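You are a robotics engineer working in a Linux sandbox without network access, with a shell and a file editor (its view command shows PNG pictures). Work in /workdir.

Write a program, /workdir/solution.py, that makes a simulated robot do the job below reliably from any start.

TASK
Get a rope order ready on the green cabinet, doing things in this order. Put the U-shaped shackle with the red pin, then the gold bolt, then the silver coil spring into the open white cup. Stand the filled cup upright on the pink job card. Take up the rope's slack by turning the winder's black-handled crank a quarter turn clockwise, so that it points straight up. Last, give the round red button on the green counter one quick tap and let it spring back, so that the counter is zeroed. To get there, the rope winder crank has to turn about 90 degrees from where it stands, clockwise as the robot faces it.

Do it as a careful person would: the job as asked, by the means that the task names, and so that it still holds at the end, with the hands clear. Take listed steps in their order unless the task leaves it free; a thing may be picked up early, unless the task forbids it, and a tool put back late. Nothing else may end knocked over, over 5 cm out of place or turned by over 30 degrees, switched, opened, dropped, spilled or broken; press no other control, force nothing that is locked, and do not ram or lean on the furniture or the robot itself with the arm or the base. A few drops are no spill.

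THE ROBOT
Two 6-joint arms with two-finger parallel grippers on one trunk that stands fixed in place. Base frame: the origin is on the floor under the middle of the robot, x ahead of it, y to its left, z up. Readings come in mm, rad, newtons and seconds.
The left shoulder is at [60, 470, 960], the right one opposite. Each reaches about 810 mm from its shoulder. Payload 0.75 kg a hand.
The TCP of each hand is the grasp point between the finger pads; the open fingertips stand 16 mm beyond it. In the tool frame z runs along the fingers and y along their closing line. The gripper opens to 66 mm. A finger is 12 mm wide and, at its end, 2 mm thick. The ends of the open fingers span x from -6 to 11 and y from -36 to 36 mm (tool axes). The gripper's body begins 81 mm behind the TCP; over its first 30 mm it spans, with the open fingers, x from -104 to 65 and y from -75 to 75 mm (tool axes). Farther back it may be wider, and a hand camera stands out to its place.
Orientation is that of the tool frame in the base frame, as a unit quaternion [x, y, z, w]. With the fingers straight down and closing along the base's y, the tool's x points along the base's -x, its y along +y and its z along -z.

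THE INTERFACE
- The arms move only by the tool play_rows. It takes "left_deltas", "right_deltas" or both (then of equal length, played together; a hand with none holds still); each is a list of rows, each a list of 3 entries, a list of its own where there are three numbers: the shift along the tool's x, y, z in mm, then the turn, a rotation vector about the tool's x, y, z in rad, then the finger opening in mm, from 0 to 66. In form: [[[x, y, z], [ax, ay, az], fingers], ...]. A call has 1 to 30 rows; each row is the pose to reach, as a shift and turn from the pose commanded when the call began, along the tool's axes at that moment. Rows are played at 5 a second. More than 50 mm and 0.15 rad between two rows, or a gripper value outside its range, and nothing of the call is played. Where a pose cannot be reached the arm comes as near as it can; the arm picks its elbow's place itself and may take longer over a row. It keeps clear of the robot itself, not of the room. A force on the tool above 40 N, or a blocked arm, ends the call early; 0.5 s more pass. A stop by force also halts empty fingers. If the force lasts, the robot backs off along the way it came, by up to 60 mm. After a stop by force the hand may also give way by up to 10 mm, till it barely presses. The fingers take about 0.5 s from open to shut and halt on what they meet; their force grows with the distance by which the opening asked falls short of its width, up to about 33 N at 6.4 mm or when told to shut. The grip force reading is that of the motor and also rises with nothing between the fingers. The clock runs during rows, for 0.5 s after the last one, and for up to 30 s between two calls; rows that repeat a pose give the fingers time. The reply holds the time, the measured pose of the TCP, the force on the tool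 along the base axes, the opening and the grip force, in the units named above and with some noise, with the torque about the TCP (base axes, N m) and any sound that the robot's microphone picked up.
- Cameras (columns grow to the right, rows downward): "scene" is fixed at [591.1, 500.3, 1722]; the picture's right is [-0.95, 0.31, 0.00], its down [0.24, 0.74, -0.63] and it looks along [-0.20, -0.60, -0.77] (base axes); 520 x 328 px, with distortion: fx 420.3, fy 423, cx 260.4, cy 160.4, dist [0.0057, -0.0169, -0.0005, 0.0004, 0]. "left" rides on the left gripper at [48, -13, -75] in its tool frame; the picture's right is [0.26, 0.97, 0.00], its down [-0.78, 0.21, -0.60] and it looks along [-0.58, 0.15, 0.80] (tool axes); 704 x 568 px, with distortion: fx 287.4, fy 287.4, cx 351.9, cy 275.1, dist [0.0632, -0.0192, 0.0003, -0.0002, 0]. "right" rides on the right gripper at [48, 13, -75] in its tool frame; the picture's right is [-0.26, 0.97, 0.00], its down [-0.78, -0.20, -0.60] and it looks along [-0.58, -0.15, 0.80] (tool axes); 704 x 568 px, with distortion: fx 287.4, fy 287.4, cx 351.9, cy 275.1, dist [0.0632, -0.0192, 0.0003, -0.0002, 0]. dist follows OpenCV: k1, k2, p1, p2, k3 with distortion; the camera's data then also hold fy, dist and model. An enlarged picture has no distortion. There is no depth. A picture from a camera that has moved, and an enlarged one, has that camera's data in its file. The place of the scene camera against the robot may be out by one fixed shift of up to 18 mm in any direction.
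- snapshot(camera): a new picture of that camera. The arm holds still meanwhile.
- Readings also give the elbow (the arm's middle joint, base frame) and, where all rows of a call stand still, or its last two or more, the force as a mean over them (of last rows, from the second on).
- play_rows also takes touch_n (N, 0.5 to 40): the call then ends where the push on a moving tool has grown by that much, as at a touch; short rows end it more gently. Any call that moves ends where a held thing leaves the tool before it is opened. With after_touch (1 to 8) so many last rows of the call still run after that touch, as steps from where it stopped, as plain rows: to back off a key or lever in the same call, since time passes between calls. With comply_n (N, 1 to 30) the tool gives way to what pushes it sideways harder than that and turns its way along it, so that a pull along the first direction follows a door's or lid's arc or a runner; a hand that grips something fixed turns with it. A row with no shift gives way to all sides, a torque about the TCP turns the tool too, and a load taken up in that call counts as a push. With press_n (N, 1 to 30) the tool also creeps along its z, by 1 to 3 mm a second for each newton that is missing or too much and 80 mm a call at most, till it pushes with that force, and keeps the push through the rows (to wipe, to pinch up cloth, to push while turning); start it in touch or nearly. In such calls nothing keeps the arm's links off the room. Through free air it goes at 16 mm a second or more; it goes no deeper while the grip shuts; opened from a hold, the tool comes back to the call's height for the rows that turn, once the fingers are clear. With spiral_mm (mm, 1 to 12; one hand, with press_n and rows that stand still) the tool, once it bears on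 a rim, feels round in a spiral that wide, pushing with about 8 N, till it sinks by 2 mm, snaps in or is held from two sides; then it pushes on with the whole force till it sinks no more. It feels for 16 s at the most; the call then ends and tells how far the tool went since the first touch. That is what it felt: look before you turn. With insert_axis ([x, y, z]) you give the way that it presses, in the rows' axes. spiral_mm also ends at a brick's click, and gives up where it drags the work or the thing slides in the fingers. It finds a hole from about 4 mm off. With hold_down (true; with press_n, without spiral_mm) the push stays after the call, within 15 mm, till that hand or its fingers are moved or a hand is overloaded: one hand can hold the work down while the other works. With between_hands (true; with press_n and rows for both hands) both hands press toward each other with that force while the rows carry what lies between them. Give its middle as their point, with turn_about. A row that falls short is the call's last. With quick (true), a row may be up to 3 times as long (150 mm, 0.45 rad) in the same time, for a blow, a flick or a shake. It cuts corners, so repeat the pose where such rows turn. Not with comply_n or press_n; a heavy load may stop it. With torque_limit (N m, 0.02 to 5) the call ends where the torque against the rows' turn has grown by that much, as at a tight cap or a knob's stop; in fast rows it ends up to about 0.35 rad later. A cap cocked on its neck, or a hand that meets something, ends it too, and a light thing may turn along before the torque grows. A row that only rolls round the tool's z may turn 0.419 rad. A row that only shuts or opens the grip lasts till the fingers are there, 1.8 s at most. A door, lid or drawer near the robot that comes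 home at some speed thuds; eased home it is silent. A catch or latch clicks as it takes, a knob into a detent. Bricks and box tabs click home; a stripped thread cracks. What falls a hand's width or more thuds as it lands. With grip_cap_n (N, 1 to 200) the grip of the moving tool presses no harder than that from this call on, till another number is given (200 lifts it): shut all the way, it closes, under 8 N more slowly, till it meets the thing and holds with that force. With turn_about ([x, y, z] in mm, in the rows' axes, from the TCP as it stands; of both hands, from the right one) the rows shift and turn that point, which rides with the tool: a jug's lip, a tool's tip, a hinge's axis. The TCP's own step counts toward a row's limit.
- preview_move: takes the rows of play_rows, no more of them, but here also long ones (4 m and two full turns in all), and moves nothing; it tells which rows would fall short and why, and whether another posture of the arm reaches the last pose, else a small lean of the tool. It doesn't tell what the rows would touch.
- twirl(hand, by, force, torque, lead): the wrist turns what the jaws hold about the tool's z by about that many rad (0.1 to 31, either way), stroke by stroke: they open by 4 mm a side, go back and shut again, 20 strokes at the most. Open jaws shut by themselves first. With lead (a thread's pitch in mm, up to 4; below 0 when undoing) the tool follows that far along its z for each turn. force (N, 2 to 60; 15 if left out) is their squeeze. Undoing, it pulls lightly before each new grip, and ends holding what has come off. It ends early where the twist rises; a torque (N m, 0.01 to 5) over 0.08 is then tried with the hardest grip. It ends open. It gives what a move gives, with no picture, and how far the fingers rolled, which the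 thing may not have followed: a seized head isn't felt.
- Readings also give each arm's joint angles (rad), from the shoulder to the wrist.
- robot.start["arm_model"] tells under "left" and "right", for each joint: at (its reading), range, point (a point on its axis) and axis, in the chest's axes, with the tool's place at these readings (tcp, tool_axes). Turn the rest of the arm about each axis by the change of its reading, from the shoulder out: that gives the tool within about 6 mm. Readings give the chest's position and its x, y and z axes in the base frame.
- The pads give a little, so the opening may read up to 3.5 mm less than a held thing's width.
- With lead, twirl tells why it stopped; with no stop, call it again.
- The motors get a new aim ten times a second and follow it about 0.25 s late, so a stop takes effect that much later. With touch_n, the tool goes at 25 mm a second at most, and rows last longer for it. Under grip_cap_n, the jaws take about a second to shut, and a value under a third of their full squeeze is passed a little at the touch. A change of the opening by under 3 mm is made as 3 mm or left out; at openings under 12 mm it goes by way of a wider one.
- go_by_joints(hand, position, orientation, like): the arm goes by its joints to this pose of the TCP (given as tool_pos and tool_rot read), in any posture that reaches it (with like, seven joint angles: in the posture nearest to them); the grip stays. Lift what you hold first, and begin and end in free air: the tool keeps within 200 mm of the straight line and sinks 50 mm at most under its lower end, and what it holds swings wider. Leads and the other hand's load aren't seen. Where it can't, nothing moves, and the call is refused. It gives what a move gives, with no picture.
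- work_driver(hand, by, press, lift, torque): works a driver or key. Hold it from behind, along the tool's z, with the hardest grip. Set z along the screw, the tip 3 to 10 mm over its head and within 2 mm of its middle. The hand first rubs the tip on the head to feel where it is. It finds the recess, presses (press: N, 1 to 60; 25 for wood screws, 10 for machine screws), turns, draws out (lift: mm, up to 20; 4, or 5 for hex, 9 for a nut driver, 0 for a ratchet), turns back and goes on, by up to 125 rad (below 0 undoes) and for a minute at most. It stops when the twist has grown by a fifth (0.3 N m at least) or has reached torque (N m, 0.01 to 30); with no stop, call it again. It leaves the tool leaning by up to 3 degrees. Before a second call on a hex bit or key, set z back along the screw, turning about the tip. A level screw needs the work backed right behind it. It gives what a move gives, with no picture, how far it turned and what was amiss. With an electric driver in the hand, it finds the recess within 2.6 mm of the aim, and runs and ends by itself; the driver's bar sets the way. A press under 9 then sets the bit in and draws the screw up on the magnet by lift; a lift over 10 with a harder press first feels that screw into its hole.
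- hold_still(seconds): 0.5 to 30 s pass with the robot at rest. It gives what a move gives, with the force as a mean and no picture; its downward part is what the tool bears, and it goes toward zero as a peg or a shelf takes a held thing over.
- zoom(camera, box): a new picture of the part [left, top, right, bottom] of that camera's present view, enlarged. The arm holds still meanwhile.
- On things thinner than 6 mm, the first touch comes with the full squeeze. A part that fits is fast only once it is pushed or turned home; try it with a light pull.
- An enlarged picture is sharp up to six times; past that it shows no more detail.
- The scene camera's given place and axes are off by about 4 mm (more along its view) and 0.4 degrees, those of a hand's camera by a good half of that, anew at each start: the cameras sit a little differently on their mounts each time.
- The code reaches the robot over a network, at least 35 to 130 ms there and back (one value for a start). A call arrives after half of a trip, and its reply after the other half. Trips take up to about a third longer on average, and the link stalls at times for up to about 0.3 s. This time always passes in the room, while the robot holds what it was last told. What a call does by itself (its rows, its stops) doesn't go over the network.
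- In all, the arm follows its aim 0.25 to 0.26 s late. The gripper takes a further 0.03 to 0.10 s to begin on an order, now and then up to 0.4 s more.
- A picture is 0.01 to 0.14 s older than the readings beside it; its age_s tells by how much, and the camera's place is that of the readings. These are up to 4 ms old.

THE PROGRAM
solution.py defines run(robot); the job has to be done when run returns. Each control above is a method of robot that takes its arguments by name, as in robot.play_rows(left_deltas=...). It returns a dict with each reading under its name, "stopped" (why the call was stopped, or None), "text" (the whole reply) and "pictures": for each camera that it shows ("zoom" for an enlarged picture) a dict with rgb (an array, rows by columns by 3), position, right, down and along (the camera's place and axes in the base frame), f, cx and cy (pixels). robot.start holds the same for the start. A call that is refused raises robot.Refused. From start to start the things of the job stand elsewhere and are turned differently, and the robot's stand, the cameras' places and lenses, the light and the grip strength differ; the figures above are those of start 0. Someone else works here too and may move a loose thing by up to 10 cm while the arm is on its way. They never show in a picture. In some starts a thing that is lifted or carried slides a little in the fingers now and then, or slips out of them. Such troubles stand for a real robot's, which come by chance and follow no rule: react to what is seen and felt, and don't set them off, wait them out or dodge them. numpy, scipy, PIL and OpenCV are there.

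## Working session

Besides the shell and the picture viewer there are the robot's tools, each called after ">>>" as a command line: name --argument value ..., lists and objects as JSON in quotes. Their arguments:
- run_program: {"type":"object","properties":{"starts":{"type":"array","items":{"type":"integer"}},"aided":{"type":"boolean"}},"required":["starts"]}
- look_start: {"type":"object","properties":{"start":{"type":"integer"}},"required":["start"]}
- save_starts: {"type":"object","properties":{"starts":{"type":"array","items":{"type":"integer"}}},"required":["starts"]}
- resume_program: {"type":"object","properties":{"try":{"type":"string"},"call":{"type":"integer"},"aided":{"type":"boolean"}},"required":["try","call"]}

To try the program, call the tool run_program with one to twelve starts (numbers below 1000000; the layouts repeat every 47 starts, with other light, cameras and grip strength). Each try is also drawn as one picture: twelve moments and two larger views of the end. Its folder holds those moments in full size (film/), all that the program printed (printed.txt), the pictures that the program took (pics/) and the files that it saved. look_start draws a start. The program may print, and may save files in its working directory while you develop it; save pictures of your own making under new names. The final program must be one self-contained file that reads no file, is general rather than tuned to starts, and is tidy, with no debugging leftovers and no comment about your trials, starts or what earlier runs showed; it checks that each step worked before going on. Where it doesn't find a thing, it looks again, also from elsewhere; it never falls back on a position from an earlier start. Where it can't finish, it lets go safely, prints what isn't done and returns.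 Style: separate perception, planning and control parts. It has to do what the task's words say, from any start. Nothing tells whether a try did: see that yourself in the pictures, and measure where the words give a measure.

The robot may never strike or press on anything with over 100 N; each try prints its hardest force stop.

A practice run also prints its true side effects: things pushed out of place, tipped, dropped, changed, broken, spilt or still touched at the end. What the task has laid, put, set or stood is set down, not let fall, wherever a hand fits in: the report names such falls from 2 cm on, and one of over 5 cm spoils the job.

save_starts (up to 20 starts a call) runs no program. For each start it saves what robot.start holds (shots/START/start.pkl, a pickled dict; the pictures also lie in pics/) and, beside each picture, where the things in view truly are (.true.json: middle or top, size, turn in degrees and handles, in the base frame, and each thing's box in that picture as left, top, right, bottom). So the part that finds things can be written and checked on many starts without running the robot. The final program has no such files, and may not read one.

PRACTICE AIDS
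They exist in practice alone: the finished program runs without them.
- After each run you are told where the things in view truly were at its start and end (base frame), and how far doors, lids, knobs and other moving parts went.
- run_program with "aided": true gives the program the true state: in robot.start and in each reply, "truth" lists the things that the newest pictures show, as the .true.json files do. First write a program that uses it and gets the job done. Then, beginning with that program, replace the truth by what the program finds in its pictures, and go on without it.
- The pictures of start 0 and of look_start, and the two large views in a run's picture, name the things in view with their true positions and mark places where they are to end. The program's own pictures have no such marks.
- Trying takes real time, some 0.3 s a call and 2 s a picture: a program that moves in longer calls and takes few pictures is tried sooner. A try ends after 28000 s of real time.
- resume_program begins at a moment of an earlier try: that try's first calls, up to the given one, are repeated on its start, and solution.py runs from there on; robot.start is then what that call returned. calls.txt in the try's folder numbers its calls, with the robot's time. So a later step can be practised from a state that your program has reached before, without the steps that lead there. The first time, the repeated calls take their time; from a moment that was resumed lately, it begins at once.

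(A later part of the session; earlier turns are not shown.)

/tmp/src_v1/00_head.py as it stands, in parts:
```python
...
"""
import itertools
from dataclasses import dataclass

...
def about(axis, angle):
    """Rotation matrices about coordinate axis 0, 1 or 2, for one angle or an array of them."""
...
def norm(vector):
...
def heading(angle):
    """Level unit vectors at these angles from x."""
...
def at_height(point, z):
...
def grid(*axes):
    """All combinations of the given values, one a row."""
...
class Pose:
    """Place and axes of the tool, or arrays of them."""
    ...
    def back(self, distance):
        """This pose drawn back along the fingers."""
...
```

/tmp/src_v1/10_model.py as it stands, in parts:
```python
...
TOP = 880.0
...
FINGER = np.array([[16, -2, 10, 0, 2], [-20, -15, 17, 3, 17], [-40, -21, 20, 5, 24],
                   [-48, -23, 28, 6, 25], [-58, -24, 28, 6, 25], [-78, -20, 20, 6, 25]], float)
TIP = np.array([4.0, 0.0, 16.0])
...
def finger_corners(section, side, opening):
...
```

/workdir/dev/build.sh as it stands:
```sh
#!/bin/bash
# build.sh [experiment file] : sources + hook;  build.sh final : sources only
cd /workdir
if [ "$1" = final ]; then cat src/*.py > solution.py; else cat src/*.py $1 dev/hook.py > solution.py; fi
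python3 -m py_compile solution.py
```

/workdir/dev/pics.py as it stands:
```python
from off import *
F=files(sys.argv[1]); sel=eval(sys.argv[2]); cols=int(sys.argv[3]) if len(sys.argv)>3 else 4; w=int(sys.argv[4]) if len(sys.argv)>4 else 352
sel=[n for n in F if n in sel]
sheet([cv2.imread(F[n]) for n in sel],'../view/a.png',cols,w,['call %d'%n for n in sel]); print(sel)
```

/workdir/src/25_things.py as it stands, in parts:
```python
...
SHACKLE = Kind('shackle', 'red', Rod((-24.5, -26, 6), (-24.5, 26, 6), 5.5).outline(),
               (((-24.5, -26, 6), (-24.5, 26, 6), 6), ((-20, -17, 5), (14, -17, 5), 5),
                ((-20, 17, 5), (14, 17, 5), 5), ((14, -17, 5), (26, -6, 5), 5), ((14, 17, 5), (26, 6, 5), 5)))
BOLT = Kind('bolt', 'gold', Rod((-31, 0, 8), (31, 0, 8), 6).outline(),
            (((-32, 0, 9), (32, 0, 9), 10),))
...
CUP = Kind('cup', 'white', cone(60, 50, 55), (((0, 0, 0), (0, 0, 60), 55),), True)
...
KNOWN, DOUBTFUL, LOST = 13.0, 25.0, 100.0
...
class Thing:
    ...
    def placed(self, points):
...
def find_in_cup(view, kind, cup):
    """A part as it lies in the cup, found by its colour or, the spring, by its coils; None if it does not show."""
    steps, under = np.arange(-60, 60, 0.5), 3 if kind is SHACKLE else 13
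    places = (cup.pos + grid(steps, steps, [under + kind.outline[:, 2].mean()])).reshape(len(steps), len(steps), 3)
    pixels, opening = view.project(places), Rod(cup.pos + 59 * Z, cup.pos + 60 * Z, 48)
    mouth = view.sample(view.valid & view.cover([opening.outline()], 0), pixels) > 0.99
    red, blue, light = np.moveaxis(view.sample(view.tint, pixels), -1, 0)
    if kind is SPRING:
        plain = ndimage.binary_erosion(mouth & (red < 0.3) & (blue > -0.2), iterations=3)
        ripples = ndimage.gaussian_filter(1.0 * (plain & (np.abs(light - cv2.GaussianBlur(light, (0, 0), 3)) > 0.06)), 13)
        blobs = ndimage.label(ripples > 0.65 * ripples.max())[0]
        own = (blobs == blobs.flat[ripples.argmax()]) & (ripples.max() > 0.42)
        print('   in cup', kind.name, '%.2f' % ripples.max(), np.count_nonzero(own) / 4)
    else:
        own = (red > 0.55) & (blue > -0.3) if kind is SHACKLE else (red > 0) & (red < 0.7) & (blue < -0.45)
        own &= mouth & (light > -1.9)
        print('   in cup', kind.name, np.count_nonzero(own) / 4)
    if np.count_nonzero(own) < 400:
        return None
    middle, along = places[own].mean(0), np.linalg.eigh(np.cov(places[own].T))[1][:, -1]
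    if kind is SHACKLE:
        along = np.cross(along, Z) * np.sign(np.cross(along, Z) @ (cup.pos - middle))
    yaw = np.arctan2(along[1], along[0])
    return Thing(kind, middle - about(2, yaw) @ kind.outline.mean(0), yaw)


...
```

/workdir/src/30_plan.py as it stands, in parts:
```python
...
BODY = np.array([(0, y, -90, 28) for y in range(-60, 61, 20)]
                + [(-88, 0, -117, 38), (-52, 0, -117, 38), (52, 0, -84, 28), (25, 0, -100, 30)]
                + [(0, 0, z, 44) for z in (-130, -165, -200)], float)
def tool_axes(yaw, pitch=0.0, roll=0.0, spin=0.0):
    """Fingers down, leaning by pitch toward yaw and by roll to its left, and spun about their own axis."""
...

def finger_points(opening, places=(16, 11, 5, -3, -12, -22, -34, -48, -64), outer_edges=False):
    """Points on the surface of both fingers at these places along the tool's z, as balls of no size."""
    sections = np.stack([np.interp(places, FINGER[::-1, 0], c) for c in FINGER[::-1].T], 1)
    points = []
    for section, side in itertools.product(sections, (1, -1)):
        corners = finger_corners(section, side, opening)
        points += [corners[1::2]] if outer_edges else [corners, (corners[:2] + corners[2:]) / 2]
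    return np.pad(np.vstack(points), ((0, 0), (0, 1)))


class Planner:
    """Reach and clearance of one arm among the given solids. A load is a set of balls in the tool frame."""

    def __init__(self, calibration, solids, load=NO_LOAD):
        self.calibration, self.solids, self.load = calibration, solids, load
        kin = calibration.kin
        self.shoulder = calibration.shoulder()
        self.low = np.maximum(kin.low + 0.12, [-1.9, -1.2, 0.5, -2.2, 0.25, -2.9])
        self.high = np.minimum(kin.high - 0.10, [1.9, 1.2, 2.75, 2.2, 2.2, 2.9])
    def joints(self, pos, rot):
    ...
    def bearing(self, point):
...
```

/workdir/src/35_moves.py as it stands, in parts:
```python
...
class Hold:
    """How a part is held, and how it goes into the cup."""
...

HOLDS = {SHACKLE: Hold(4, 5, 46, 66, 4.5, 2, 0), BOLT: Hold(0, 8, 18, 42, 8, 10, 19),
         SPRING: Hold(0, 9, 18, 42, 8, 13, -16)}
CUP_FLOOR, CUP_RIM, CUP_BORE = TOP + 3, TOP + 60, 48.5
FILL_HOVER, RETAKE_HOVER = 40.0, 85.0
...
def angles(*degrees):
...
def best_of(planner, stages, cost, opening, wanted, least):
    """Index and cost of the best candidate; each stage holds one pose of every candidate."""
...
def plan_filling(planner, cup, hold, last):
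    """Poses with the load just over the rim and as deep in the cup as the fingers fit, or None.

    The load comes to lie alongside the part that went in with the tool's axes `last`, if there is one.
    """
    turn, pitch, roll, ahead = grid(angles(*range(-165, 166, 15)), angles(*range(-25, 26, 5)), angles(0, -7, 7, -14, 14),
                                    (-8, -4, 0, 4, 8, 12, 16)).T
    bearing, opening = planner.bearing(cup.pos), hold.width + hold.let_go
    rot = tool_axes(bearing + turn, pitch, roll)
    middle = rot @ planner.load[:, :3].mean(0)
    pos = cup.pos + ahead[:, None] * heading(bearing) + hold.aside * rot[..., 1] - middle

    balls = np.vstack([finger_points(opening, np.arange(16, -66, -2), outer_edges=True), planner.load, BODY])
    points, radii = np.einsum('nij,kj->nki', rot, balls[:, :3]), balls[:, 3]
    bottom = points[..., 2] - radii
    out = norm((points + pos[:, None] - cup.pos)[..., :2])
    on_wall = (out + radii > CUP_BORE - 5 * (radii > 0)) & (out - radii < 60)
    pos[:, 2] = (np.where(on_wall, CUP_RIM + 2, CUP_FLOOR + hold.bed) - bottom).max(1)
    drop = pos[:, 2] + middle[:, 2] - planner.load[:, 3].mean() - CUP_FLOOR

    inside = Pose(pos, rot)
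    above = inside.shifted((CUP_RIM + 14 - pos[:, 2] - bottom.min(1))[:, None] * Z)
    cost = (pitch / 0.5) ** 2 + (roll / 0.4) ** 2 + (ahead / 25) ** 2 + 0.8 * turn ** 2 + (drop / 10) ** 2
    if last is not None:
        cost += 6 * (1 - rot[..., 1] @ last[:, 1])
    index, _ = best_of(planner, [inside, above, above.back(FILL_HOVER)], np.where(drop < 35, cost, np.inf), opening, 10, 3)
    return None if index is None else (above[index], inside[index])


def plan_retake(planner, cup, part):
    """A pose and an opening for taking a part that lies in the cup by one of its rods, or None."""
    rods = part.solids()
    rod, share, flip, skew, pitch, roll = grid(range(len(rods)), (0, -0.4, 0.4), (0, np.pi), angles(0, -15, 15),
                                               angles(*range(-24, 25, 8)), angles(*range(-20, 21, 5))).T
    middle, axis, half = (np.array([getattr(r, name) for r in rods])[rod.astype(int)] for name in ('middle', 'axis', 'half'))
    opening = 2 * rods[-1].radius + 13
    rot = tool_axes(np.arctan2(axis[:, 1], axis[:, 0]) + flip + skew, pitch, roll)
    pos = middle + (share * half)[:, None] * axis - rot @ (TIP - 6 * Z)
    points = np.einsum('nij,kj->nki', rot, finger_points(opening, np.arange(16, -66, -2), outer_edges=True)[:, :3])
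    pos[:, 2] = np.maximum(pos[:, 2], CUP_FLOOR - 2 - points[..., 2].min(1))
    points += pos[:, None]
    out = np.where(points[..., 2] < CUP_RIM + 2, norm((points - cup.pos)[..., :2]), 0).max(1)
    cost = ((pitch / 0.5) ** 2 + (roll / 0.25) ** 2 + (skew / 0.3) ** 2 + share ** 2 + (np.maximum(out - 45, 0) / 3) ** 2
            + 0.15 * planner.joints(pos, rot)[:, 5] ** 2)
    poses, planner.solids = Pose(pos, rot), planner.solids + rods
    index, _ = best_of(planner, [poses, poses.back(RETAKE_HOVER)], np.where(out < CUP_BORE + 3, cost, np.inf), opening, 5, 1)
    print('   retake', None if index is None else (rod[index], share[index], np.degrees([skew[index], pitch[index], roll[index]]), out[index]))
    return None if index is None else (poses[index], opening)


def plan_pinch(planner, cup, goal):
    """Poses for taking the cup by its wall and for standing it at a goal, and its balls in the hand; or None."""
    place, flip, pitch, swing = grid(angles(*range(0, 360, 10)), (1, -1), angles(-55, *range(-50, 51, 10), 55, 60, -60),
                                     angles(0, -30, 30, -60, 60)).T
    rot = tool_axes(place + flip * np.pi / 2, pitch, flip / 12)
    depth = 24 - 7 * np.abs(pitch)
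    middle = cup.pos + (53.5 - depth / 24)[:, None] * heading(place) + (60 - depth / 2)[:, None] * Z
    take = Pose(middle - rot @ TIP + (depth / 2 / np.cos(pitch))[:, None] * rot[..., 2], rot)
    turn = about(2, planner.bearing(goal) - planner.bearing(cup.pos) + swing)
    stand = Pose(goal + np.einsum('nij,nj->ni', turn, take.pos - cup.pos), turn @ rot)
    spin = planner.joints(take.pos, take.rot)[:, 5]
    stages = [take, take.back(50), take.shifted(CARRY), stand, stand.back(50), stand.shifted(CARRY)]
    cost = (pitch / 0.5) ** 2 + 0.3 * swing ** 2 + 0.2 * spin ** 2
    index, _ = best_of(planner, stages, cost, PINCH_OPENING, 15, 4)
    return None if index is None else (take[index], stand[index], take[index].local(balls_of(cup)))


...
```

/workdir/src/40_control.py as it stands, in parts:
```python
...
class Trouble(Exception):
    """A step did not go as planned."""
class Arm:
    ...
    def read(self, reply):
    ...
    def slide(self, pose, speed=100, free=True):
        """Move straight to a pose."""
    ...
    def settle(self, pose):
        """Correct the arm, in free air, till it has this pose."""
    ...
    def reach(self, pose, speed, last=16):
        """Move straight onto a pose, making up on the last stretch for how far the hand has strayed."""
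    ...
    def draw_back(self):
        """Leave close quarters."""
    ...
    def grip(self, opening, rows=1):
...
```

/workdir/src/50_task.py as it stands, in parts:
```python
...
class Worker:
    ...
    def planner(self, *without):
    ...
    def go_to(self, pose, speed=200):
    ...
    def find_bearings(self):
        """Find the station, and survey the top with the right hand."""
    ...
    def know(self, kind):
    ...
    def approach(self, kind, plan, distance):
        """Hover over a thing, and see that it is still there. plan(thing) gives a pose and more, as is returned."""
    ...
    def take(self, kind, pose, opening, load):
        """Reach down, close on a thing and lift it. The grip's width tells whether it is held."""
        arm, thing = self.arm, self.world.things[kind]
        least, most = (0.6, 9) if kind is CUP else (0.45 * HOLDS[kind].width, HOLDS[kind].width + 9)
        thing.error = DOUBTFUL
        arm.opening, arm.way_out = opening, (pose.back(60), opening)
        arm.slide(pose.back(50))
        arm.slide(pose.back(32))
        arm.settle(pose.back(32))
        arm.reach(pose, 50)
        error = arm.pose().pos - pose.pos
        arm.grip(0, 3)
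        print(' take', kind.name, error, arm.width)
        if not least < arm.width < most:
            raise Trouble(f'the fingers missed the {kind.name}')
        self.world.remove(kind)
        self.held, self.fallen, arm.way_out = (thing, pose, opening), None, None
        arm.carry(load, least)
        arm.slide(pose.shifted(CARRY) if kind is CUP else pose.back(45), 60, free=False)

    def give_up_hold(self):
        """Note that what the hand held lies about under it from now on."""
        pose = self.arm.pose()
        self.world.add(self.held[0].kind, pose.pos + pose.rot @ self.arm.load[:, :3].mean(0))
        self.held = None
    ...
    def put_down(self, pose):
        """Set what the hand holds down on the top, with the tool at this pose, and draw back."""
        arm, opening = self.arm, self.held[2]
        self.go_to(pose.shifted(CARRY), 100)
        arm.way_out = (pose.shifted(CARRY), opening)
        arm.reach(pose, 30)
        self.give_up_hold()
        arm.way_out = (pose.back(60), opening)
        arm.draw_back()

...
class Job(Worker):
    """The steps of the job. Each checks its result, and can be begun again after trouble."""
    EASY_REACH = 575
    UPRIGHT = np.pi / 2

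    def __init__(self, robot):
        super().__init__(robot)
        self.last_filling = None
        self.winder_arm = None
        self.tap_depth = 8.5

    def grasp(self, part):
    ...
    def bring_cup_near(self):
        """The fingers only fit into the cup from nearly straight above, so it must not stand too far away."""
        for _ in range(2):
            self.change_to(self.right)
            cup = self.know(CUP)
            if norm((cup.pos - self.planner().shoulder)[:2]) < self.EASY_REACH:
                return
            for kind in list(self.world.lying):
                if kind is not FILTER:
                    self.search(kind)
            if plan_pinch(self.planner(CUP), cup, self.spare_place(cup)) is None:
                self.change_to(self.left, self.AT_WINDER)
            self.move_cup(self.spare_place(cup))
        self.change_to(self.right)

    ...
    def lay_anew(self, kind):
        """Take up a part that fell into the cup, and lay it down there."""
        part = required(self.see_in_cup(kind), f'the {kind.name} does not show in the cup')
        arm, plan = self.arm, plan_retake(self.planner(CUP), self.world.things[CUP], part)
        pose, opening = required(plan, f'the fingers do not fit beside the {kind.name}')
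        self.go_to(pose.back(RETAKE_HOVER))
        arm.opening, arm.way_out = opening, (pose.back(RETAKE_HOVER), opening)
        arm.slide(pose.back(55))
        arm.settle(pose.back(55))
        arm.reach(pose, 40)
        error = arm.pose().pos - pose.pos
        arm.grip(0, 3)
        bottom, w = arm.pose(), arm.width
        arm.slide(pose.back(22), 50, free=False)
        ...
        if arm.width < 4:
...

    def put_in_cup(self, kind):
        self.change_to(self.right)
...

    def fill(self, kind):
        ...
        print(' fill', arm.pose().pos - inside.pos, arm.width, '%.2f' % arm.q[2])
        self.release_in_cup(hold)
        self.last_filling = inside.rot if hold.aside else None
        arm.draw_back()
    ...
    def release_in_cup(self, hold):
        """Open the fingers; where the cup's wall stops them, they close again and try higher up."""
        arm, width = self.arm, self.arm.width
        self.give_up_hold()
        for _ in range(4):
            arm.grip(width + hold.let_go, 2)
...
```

```bash
cd /workdir/dev; python3 calls.py 021_start3 52 62; python3 pics.py 021_start3 "[49,52,63,74]" 2 500
```

```text
52 snapshot
53 play 64.5 3 [-26.4  -2.9  81.7] 66  p [ 543.1 -215.4  985.4] F [-22.7  -9.4  -7.7] w 66.0 q3 0.95 
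54 play 66.0 2 [ 3.2  1.6 37. ] 23  p [ 546.  -208.4  953.8] F [4.2 2.7 7. ] w 22.4 q3 1.01 
55 play 67.5 4 [-0.1 -0.3 38.8] 23  p [ 547.7 -201.7  915.5] F [5.1 2.3 5.8] w 22.4 q3 1.07 
56 play 68.7 3 [-5.5  3.2 11.6] 23  p [ 552.2 -196.7  913.3] F [-19.2 -10.5   8. ] w 22.4 q3 1.06 
57 play 70.1 3 [0. 0. 0.] 0  p [ 553.1 -196.   911.4] F [-19.2 -11.    4.6] w 0.0 q3 1.05 
58 play 72.0 6 [  1.3  -2.5 -40.8] 0  p [ 548.3 -202.3  920.1] F [13.   6.6 -2.5] w 0.0 q3 1.06 
59 play 74.1 2 [0. 0. 0.] 23  p [ 547.5 -202.7  920.1] F [4.2 1.  0.9] w 23.1 q3 1.06 
60 play 75.5 4 [ -3.    1.1 -67.4] 23  p [ 544.2 -214.4  983.8] F [-1.3 -0.5 -8.8] w 23.1 q3 0.95 
61 play 77.1 2 [ 37.3   8.2 -56.9] 66  p [ 505.7 -232.2 1040.6] F [20.2 10.   6. ] w 65.7 q3 1.22 
62 play 78.0 1 [0. 0. 0.] 66  p [ 505.6 -232.2 1040.6] F [18.8  8.8  6.5] w 65.7 q3 1.22 
[49, 52, 63, 74]
```

View /workdir/view/a.png

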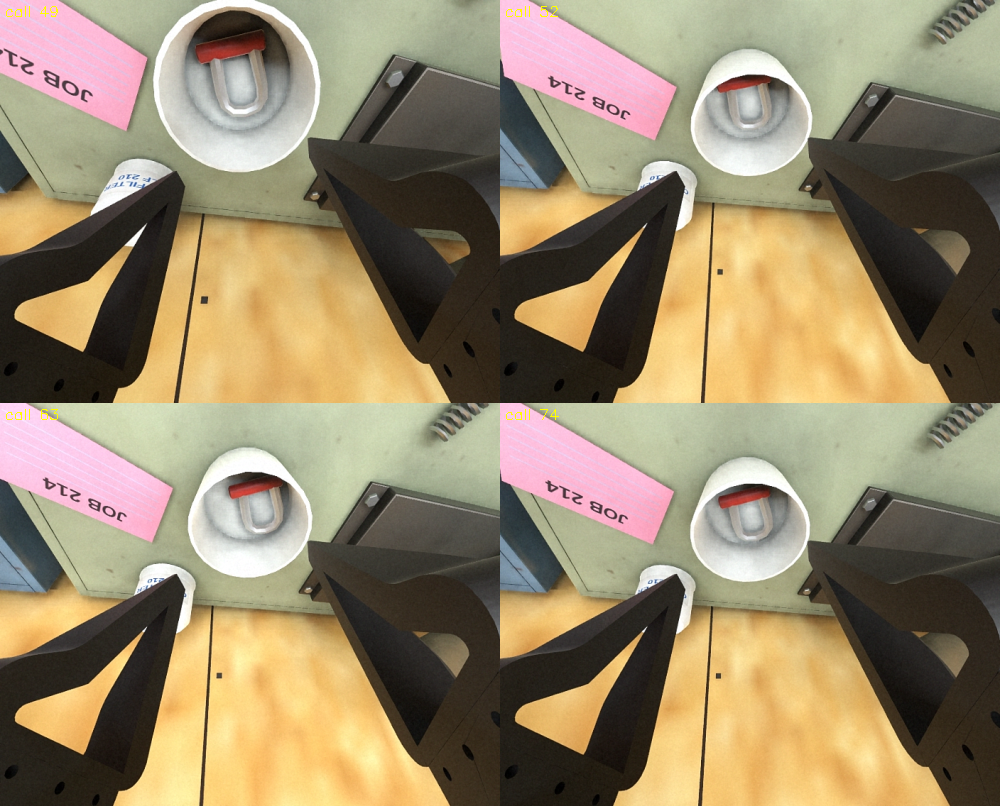

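```bash
cd /workdir; cat > dev/x_u.py <<'E'

def run(robot):
    job=Job(robot); job.find_bearings(); arm=job.arm
    pose,opening,load=job.approach(SHACKLE, job.grasp, 60)
    s=job.know(SHACKLE)
    for x,y,op in ((0,0,0),(-8,0,0),(8,0,0),(0,17,23),(-24.5,0,0),(0,40,0)):
        rot=pose.rot
        p=Pose(s.placed([x,y,-1])-rot@TIP,rot)
        arm.opening=op
        arm.slide(p.back(30)); arm.settle(p.back(30)); arm.reach(p,30)
        print(x,y,op,arm.pose().pos-p.pos, arm.reply['right_wrist_force'])
        arm.slide(p.back(30))
E
dev/build.sh dev/x_u.py && echo ok
```

```text
ok
```

>>> run_program --starts '[3]'

```text
start 3: the program ran to its end; ended at 51 s after 44 calls; force stops 0; side effects: none; picture: runs/022_start3/film.png
truly, at the start (base frame, mm): shackle middle [386.0, -195.0, 885.0], turned -24.0 degrees; stain cup middle [631.0, -183.0, 910.0], turned 167.0 degrees; hex bolt middle [369.0, -311.0, 891.0], turned 79.0 degrees; coil spring middle [430.0, -55.0, 889.0], turned 157.0 degrees; index card middle [557.0, -359.0, 881.0], turned -112.0 degrees; rope winder crank middle [584.0, 12.0, 1050.0], turned to 90.0 degrees (shut 0.0, open 360.0); counter reset button middle [511.0, 195.0, 935.0], slid to -0.0 (shut 0.0, open 6.0); rope reel middle [630.0, 200.0, 1180.0], turned to 55.8 degrees (shut 0.0, open 360.0); stock spares drawer middle [462.0, -293.0, 778.0], slid to 0.0 (shut 0.0, open 288.0); stock drivers drawer middle [462.0, -50.0, 778.0], slid to 0.0 (shut 0.0, open 288.0); screwdriver middle [497.0, -101.0, 746.0], turned 21.0 degrees; carburetor middle [417.0, -348.0, 763.0], turned -84.0 degrees; stock pliers drawer middle [462.0, 193.0, 778.0], slid to 0.0 (shut 0.0, open 288.0); screwdriver middle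 [461.0, 44.0, 746.0], turned 0.0 degrees
truly, at the end (base frame, mm): shackle middle [394.0, -189.0, 885.0], turned -22.0 degrees; stain cup middle [631.0, -183.0, 910.0], turned 167.0 degrees; hex bolt middle [369.0, -311.0, 891.0], turned 79.0 degrees; coil spring middle [430.0, -55.0, 889.0], turned 157.0 degrees; index card middle [557.0, -359.0, 881.0], turned -112.0 degrees; rope winder crank middle [584.0, 12.0, 1050.0], turned to 90.0 degrees (shut 0.0, open 360.0); counter reset button middle [511.0, 195.0, 935.0], slid to -0.0 (shut 0.0, open 6.0); screwdriver middle [497.0, -101.0, 746.0], turned 21.0 degrees; stock drivers drawer middle [462.0, -50.0, 778.0], slid to 0.0 (shut 0.0, open 288.0); stock spares drawer middle [462.0, -293.0, 778.0], slid to 0.0 (shut 0.0, open 288.0); carburetor middle [417.0, -348.0, 763.0], turned -84.0 degrees; screwdriver middle [461.0, 44.0, 746.0], turned 0.0 degrees; stock sprockets drawer middle [462.0, -50.0, 641.0], slid to 0.0 (shut 0.0, open 288.0); new oil filter middle [687.0, -300.0, 917.0], turned -90.0 degrees; stock brushes drawer middle [462.0, -293.0, 641.0], slid to 0.0 (shut 0.0, open 288.0); rope reel middle [630.0, 200.0, 1180.0], turned to 55.8 degrees (shut 0.0, open 360.0)
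truly, parts that move: rope winder crank turns from 0 (shut) to 360 (open) degrees: 90 at the start, 90 to 90 on the way, 90 at the end; counter reset button slides from 0 (shut) to 6 (open) mm: -0 at the start, -0 to -0 on the way, -0 at the end; rope reel turns from 0 (shut) to 360 (open) degrees: 55.8 at the start, 55.8 to 55.8 on the way, 55.8 at the end; stock spares drawer slides from 0 (shut) to 288 (open) mm: 0 at the start, 0 to 0 on the way, 0 at the end; stock drivers drawer slides from 0 (shut) to 288 (open) mm: 0 at the start, 0 to 0 on the way, 0 at the end; stock pliers drawer slides from 0 (shut) to 288 (open) mm: 0 at the start, 0 to 0 on the way, 0 at the end; organizer m4 drawer slides from 0 (shut) to 116 (open) mm: -0 at the start, -0 to -0 on the way, -0 at the end; organizer 5/16 drawer slides from 0 (shut) to 116 (open) mm: 0 at the start, 0 to 0 on the way, 0 at the end
0 0 0 [-0.5  2.7 11.5] [2.8, 5.8, 22.6]
-8 0 0 [ 2.3  3.9 12. ] [1.5, 3.0, 25.0]
8 0 0 [ 1.9  0.9 10.9] [3.7, 2.9, 24.0]
0 17 23 [ 1.4 -0.  11.4] [5.5, 3.7, 26.1]
-24.5 0 0 [ 1.6  1.7 12.1] [1.2, 1.1, 24.5]
0 40 0 [-1.  -1.6 -0.6] [4.2, 4.7, 10.0]
```

```bash
cd /workdir; cat > dev/x_u.py <<'E'

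def run(robot):
    job=Job(robot); job.find_bearings(); arm=job.arm
    for x,skew in ((18,0),(24,0),(28,0),(-26,0),(10,0.6)):
        pose,opening,load=job.approach(SHACKLE, job.grasp, 60)
        s=job.know(SHACKLE)
        rot=about(2,skew)@pose.rot
        p=Pose(s.placed([x,0,4])-rot@TIP,rot)
        arm.opening=66
        arm.slide(p.back(30)); arm.settle(p.back(30)); arm.reach(p,30)
        e=arm.pose().pos-p.pos
        arm.grip(0,4); w=arm.width
        arm.slide(p.back(18),40,free=False); w2=arm.width
        arm.slide(p,40,free=False)
        print('bow',x,skew,e,w,w2)
        arm.grip(66,2); arm.slide(p.back(60)); job.world.things[SHACKLE].error=DOUBTFUL
    job.bring_cup_near()
    cup=job.know(CUP); b=job.planner().bearing(cup.pos)
    for pitch in (0,0.2):
      rot=tool_axes(b,pitch)
      for z in (900,895,890,886):
        p=Pose(at_height(cup.pos,z)-rot@TIP+50*np.tan(pitch)*heading(b)+4*heading(b)*-1,rot)
        arm.opening=20
        if z==900: job.go_to(p.back(90))
        arm.slide(p.back(5)); arm.slide(p,30); arm.settle(p)
        arm.grip(66,4)
        print('cup',pitch,z,arm.pose().pos-p.pos,arm.width)
        arm.grip(20,3)
      arm.slide(p.back(90))
E
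dev/build.sh dev/x_u.py && echo ok
```

```text
ok
```

>>> run_program --starts '[3]'

```text
start 3: the program ran to its end; ended at 236 s after 148 calls; force stops 0; side effects: none; picture: runs/023_start3/film.png
truly, at the start (base frame, mm): shackle middle [386.0, -195.0, 885.0], turned -24.0 degrees; stain cup middle [631.0, -183.0, 910.0], turned 167.0 degrees; hex bolt middle [369.0, -311.0, 891.0], turned 79.0 degrees; coil spring middle [430.0, -55.0, 889.0], turned 157.0 degrees; index card middle [557.0, -359.0, 881.0], turned -112.0 degrees; rope winder crank middle [584.0, 12.0, 1050.0], turned to 90.0 degrees (shut 0.0, open 360.0); counter reset button middle [511.0, 195.0, 935.0], slid to -0.0 (shut 0.0, open 6.0); rope reel middle [630.0, 200.0, 1180.0], turned to 55.8 degrees (shut 0.0, open 360.0); stock spares drawer middle [462.0, -293.0, 778.0], slid to 0.0 (shut 0.0, open 288.0); stock drivers drawer middle [462.0, -50.0, 778.0], slid to 0.0 (shut 0.0, open 288.0); screwdriver middle [497.0, -101.0, 746.0], turned 21.0 degrees; carburetor middle [417.0, -348.0, 763.0], turned -84.0 degrees; stock pliers drawer middle [462.0, 193.0, 778.0], slid to 0.0 (shut 0.0, open 288.0); screwdriver middle [461.0, 44.0, 746.0], turned 0.0 degrees
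truly, at the end (base frame, mm): shackle middle [378.0, -204.0, 885.0], turned -25.0 degrees; stain cup middle [544.0, -216.0, 910.0], turned 172.0 degrees; hex bolt middle [369.0, -311.0, 891.0], turned 79.0 degrees; coil spring middle [430.0, -55.0, 889.0], turned 157.0 degrees; index card middle [557.0, -359.0, 881.0], turned -112.0 degrees; rope winder crank middle [584.0, 12.0, 1050.0], turned to 90.0 degrees (shut 0.0, open 360.0); counter reset button middle [511.0, 195.0, 935.0], slid to -0.0 (shut 0.0, open 6.0); new oil filter middle [687.0, -300.0, 917.0], turned -90.0 degrees; stock spares drawer middle [462.0, -293.0, 778.0], slid to 0.0 (shut 0.0, open 288.0); screwdriver middle [497.0, -101.0, 746.0], turned 21.0 degrees; stock drivers drawer middle [462.0, -50.0, 778.0], slid to 0.0 (shut 0.0, open 288.0); carburetor middle [417.0, -348.0, 763.0], turned -84.0 degrees; stock brushes drawer middle [462.0, -293.0, 641.0], slid to 0.0 (shut 0.0, open 288.0); rope reel middle [630.0, 200.0, 1180.0], turned to 55.8 degrees (shut 0.0, open 360.0); screwdriver middle [461.0, 44.0, 746.0], turned 0.0 degrees; stock sprockets drawer middle [462.0, -50.0, 641.0], slid to 0.0 (shut 0.0, open 288.0)
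truly, parts that move: rope winder crank turns from 0 (shut) to 360 (open) degrees: 90 at the start, 90 to 90 on the way, 90 at the end; counter reset button slides from 0 (shut) to 6 (open) mm: -0 at the start, -0 to -0 on the way, -0 at the end; rope reel turns from 0 (shut) to 360 (open) degrees: 55.8 at the start, 55.8 to 55.8 on the way, 55.8 at the end; stock spares drawer slides from 0 (shut) to 288 (open) mm: 0 at the start, 0 to 0 on the way, 0 at the end; stock drivers drawer slides from 0 (shut) to 288 (open) mm: 0 at the start, 0 to 0 on the way, 0 at the end; stock pliers drawer slides from 0 (shut) to 288 (open) mm: 0 at the start, 0 to 0 on the way, 0 at the end; organizer m4 drawer slides from 0 (shut) to 116 (open) mm: -0 at the start, -0 to -0 on the way, -0 at the end; organizer 5/16 drawer slides from 0 (shut) to 116 (open) mm: 0 at the start, 0 to 0 on the way, 0 at the end
bow 18 0 [-0.1  0.5  1.1] 43.6 43.6
bow 24 0 [-0.5  1.8  0.2] 42.6 42.6
bow 28 0 [-0.5 -0.4  3.9] 0.0 0.0
bow -26 0 [ 0.1 -0.3 -1.5] 51.2 51.2
bow 10 0.6 [2.3 0.6 6.6] 0.0 0.0
 take cup [ 1.5 -1.9  0.7] 4.0
cup 0 900 [-0.9 -0.2  2.7] 62.7
cup 0 895 [0.9 2.  2.8] 56.8
cup 0 890 [0.4 0.5 1.5] 49.5
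cup 0 886 [1.9 0.5 2.7] 46.2
cup 0.2 900 [ 0.9 -1.9  0.5] 58.1
cup 0.2 895 [-0.  -0.3  1.1] 52.8
cup 0.2 890 [0.7 0.1 2.1] 49.2
cup 0.2 886 [ 0.8 -0.1  3. ] 44.9
```

```bash
cd /workdir; python3 - <<'E'
p='src/35_moves.py'; s=open(p).read()
old=s[s.index("def plan_retake("):s.index("def plan_pinch(")]
new='''def plan_retake(planner, cup, part):
    """A pose and an opening for taking a part that lies in the cup, or None.

    The rim may stop the open fingers a little short of that pose; they then sink further as they shut.
    """
    along, across, flip, pitch, roll = grid((0, -8, 8, -16, 16), (0, -1.5, 1.5, -3, 3), (0, np.pi),
                                            angles(*range(-24, 25, 6)), angles(*range(-21, 22, 3))).T
    rot, opening = tool_axes(part.yaw + flip, pitch, roll), HOLDS[part.kind].width + 12
    poses = Pose(part.placed(np.c_[along, across, np.full(len(rot), 4)]) - rot @ TIP, rot)
    edges = np.einsum('nij,kj->nki', rot, finger_edges(opening)[:, :3]) + poses.back(8).pos[:, None]
    out = np.where(edges[..., 2] < CUP_RIM, norm((edges - cup.pos)[..., :2]), 0).max(1)
    cost = ((pitch / 0.5) ** 2 + (roll * opening / 8) ** 2 + (along / 20) ** 2 + (across / 2.5) ** 2
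            + (np.maximum(out - CUP_BORE + 4, 0) / 3) ** 2 + 0.15 * planner.joints(poses.pos, rot)[:, 5] ** 2)
    cost[out > CUP_BORE + 10] = np.inf
    index, _ = best_of(planner, [poses, poses.back(RETAKE_HOVER)], cost, opening, 10, 3)
    print('   retake', None if index is None else ((part.pos-cup.pos)@about(2,part.yaw), along[index], across[index], np.degrees([pitch[index], roll[index]]), '%.1f'%out[index]))
    return None if index is None else (poses[index], opening)


'''
s=s.replace(old,new)
s=s.replace("balls = np.vstack([finger_points(opening, np.arange(16, -66, -2), outer_edges=True), planner.load, BODY])","balls = np.vstack([finger_edges(opening), planner.load, BODY])")
s=s.replace("Hold(4, 5, 46, 66, 4.5, 2, 0), BOLT: Hold(0, 8, 18, 42, 8, 10, 19)","Hold(4, 5, 46, 66, 4.5, 0, 0), BOLT: Hold(0, 8, 18, 42, 8, 8, 19)").replace("Hold(0, 9, 18, 42, 8, 13, -16)","Hold(0, 9, 18, 42, 8, 11, -16)")
s=s.replace("CUP_FLOOR, CUP_RIM, CUP_BORE = TOP + 3,","CUP_FLOOR, CUP_RIM, CUP_BORE = TOP + 5,")
s=s.replace("np.where(drop < 35, cost, np.inf)","np.where(drop < 33, cost, np.inf)")
open(p,'w').write(s)

p='src/30_plan.py'; s=open(p).read()
old=s[s.index("def finger_points("):s.index("class Planner")]
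new='''def finger_outlines(opening, places):
    """The corners (n, 4, 3) of both fingers' cross-sections at these places along the tool's z."""
    sections = np.stack([np.interp(places, FINGER[::-1, 0], column) for column in FINGER[::-1].T], 1)
    return np.array([finger_corners(section, side, opening) for section in sections for side in (1, -1)])


def as_balls(points):
    return np.pad(points.reshape(-1, 3), ((0, 0), (0, 1)))


def finger_points(opening):
    """Points all over both fingers, as balls of no size."""
    corners = finger_outlines(opening, (16, 11, 5, -3, -12, -22, -34, -48, -64))
    return as_balls(np.hstack([corners, (corners[:, :2] + corners[:, 2:]) / 2]))


def finger_edges(opening):
    """Points close together along the outer edges of both fingers, as balls of no size."""
    return as_balls(finger_outlines(opening, np.arange(16, -66, -2))[:, 1::2])


'''
s=s.replace(old,new); open(p,'w').write(s)
p='src/00_head.py'; s=open(p).read(); s=s.replace("import itertools\n",""); open(p,'w').write(s)
p='src/25_things.py'; s=open(p).read(); s=s.replace("3 if kind is SHACKLE else 13","5 if kind is SHACKLE else 11"); open(p,'w').write(s)

p='src/50_task.py'; s=open(p).read()
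old=s[s.index("        error = arm.pose().pos - pose.pos\n        arm.grip(0, 3)\n        bottom"):s.index("    def put_in_cup(")]
new='''        error = arm.pose().pos - pose.pos
        for narrower in (3, 6, 9):
            arm.grip(opening - narrower)
        arm.grip(0, 3)
        e2, bottom, w = arm.pose().pos - pose.pos, arm.pose(), arm.width
        arm.slide(bottom.back(16), 50, free=False)
        print(' anew', kind.name, error, e2, w, arm.width)
        if arm.width < 4:
            raise Trouble(f'the fingers missed the {kind.name}')
        arm.slide(bottom.back(3), 30, free=False)
        self.release_in_cup(HOLDS[kind])
        arm.draw_back()

'''
s=s.replace(old,new)
s=s.replace("arm.opening, arm.way_out = opening, (pose.back(RETAKE_HOVER), opening)","arm.opening, arm.way_out = opening, (pose.back(RETAKE_HOVER), 0)")
s=s.replace('''        arm, width = self.arm, self.arm.width
        self.give_up_hold()
''','''        arm, width = self.arm, self.arm.width
''')
s=s.replace('''        self.release_in_cup(hold)
        self.last''','''        self.give_up_hold()
        self.release_in_cup(hold)
        self.last''')
s=s.replace('''    EASY_REACH = 575
''','')
s=s.replace('''        self.last_filling = None
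''','''        self.easy_reach = 575
        self.last_filling = None
''')
s=s.replace('''            if norm((cup.pos - self.planner().shoulder)[:2]) < self.EASY_REACH:
                return
''','''            if norm((cup.pos - self.planner().shoulder)[:2]) < self.easy_reach:
                self.easy_reach = 595
                return
''')
open(p,'w').write(s)
E
grep -n itertools src/*; cat > dev/x_anew.py <<'E'

_fill=Job.fill
def _f(self,kind):
    _fill(self,kind); self.fallen=kind
Job.fill=_f
class _Stop(Exception): pass
def _s(self): raise Trouble('stop')
Job.stand_cup_on_card=_s
E
dev/build.sh dev/x_anew.py && echo ok
```

```text
ok
```

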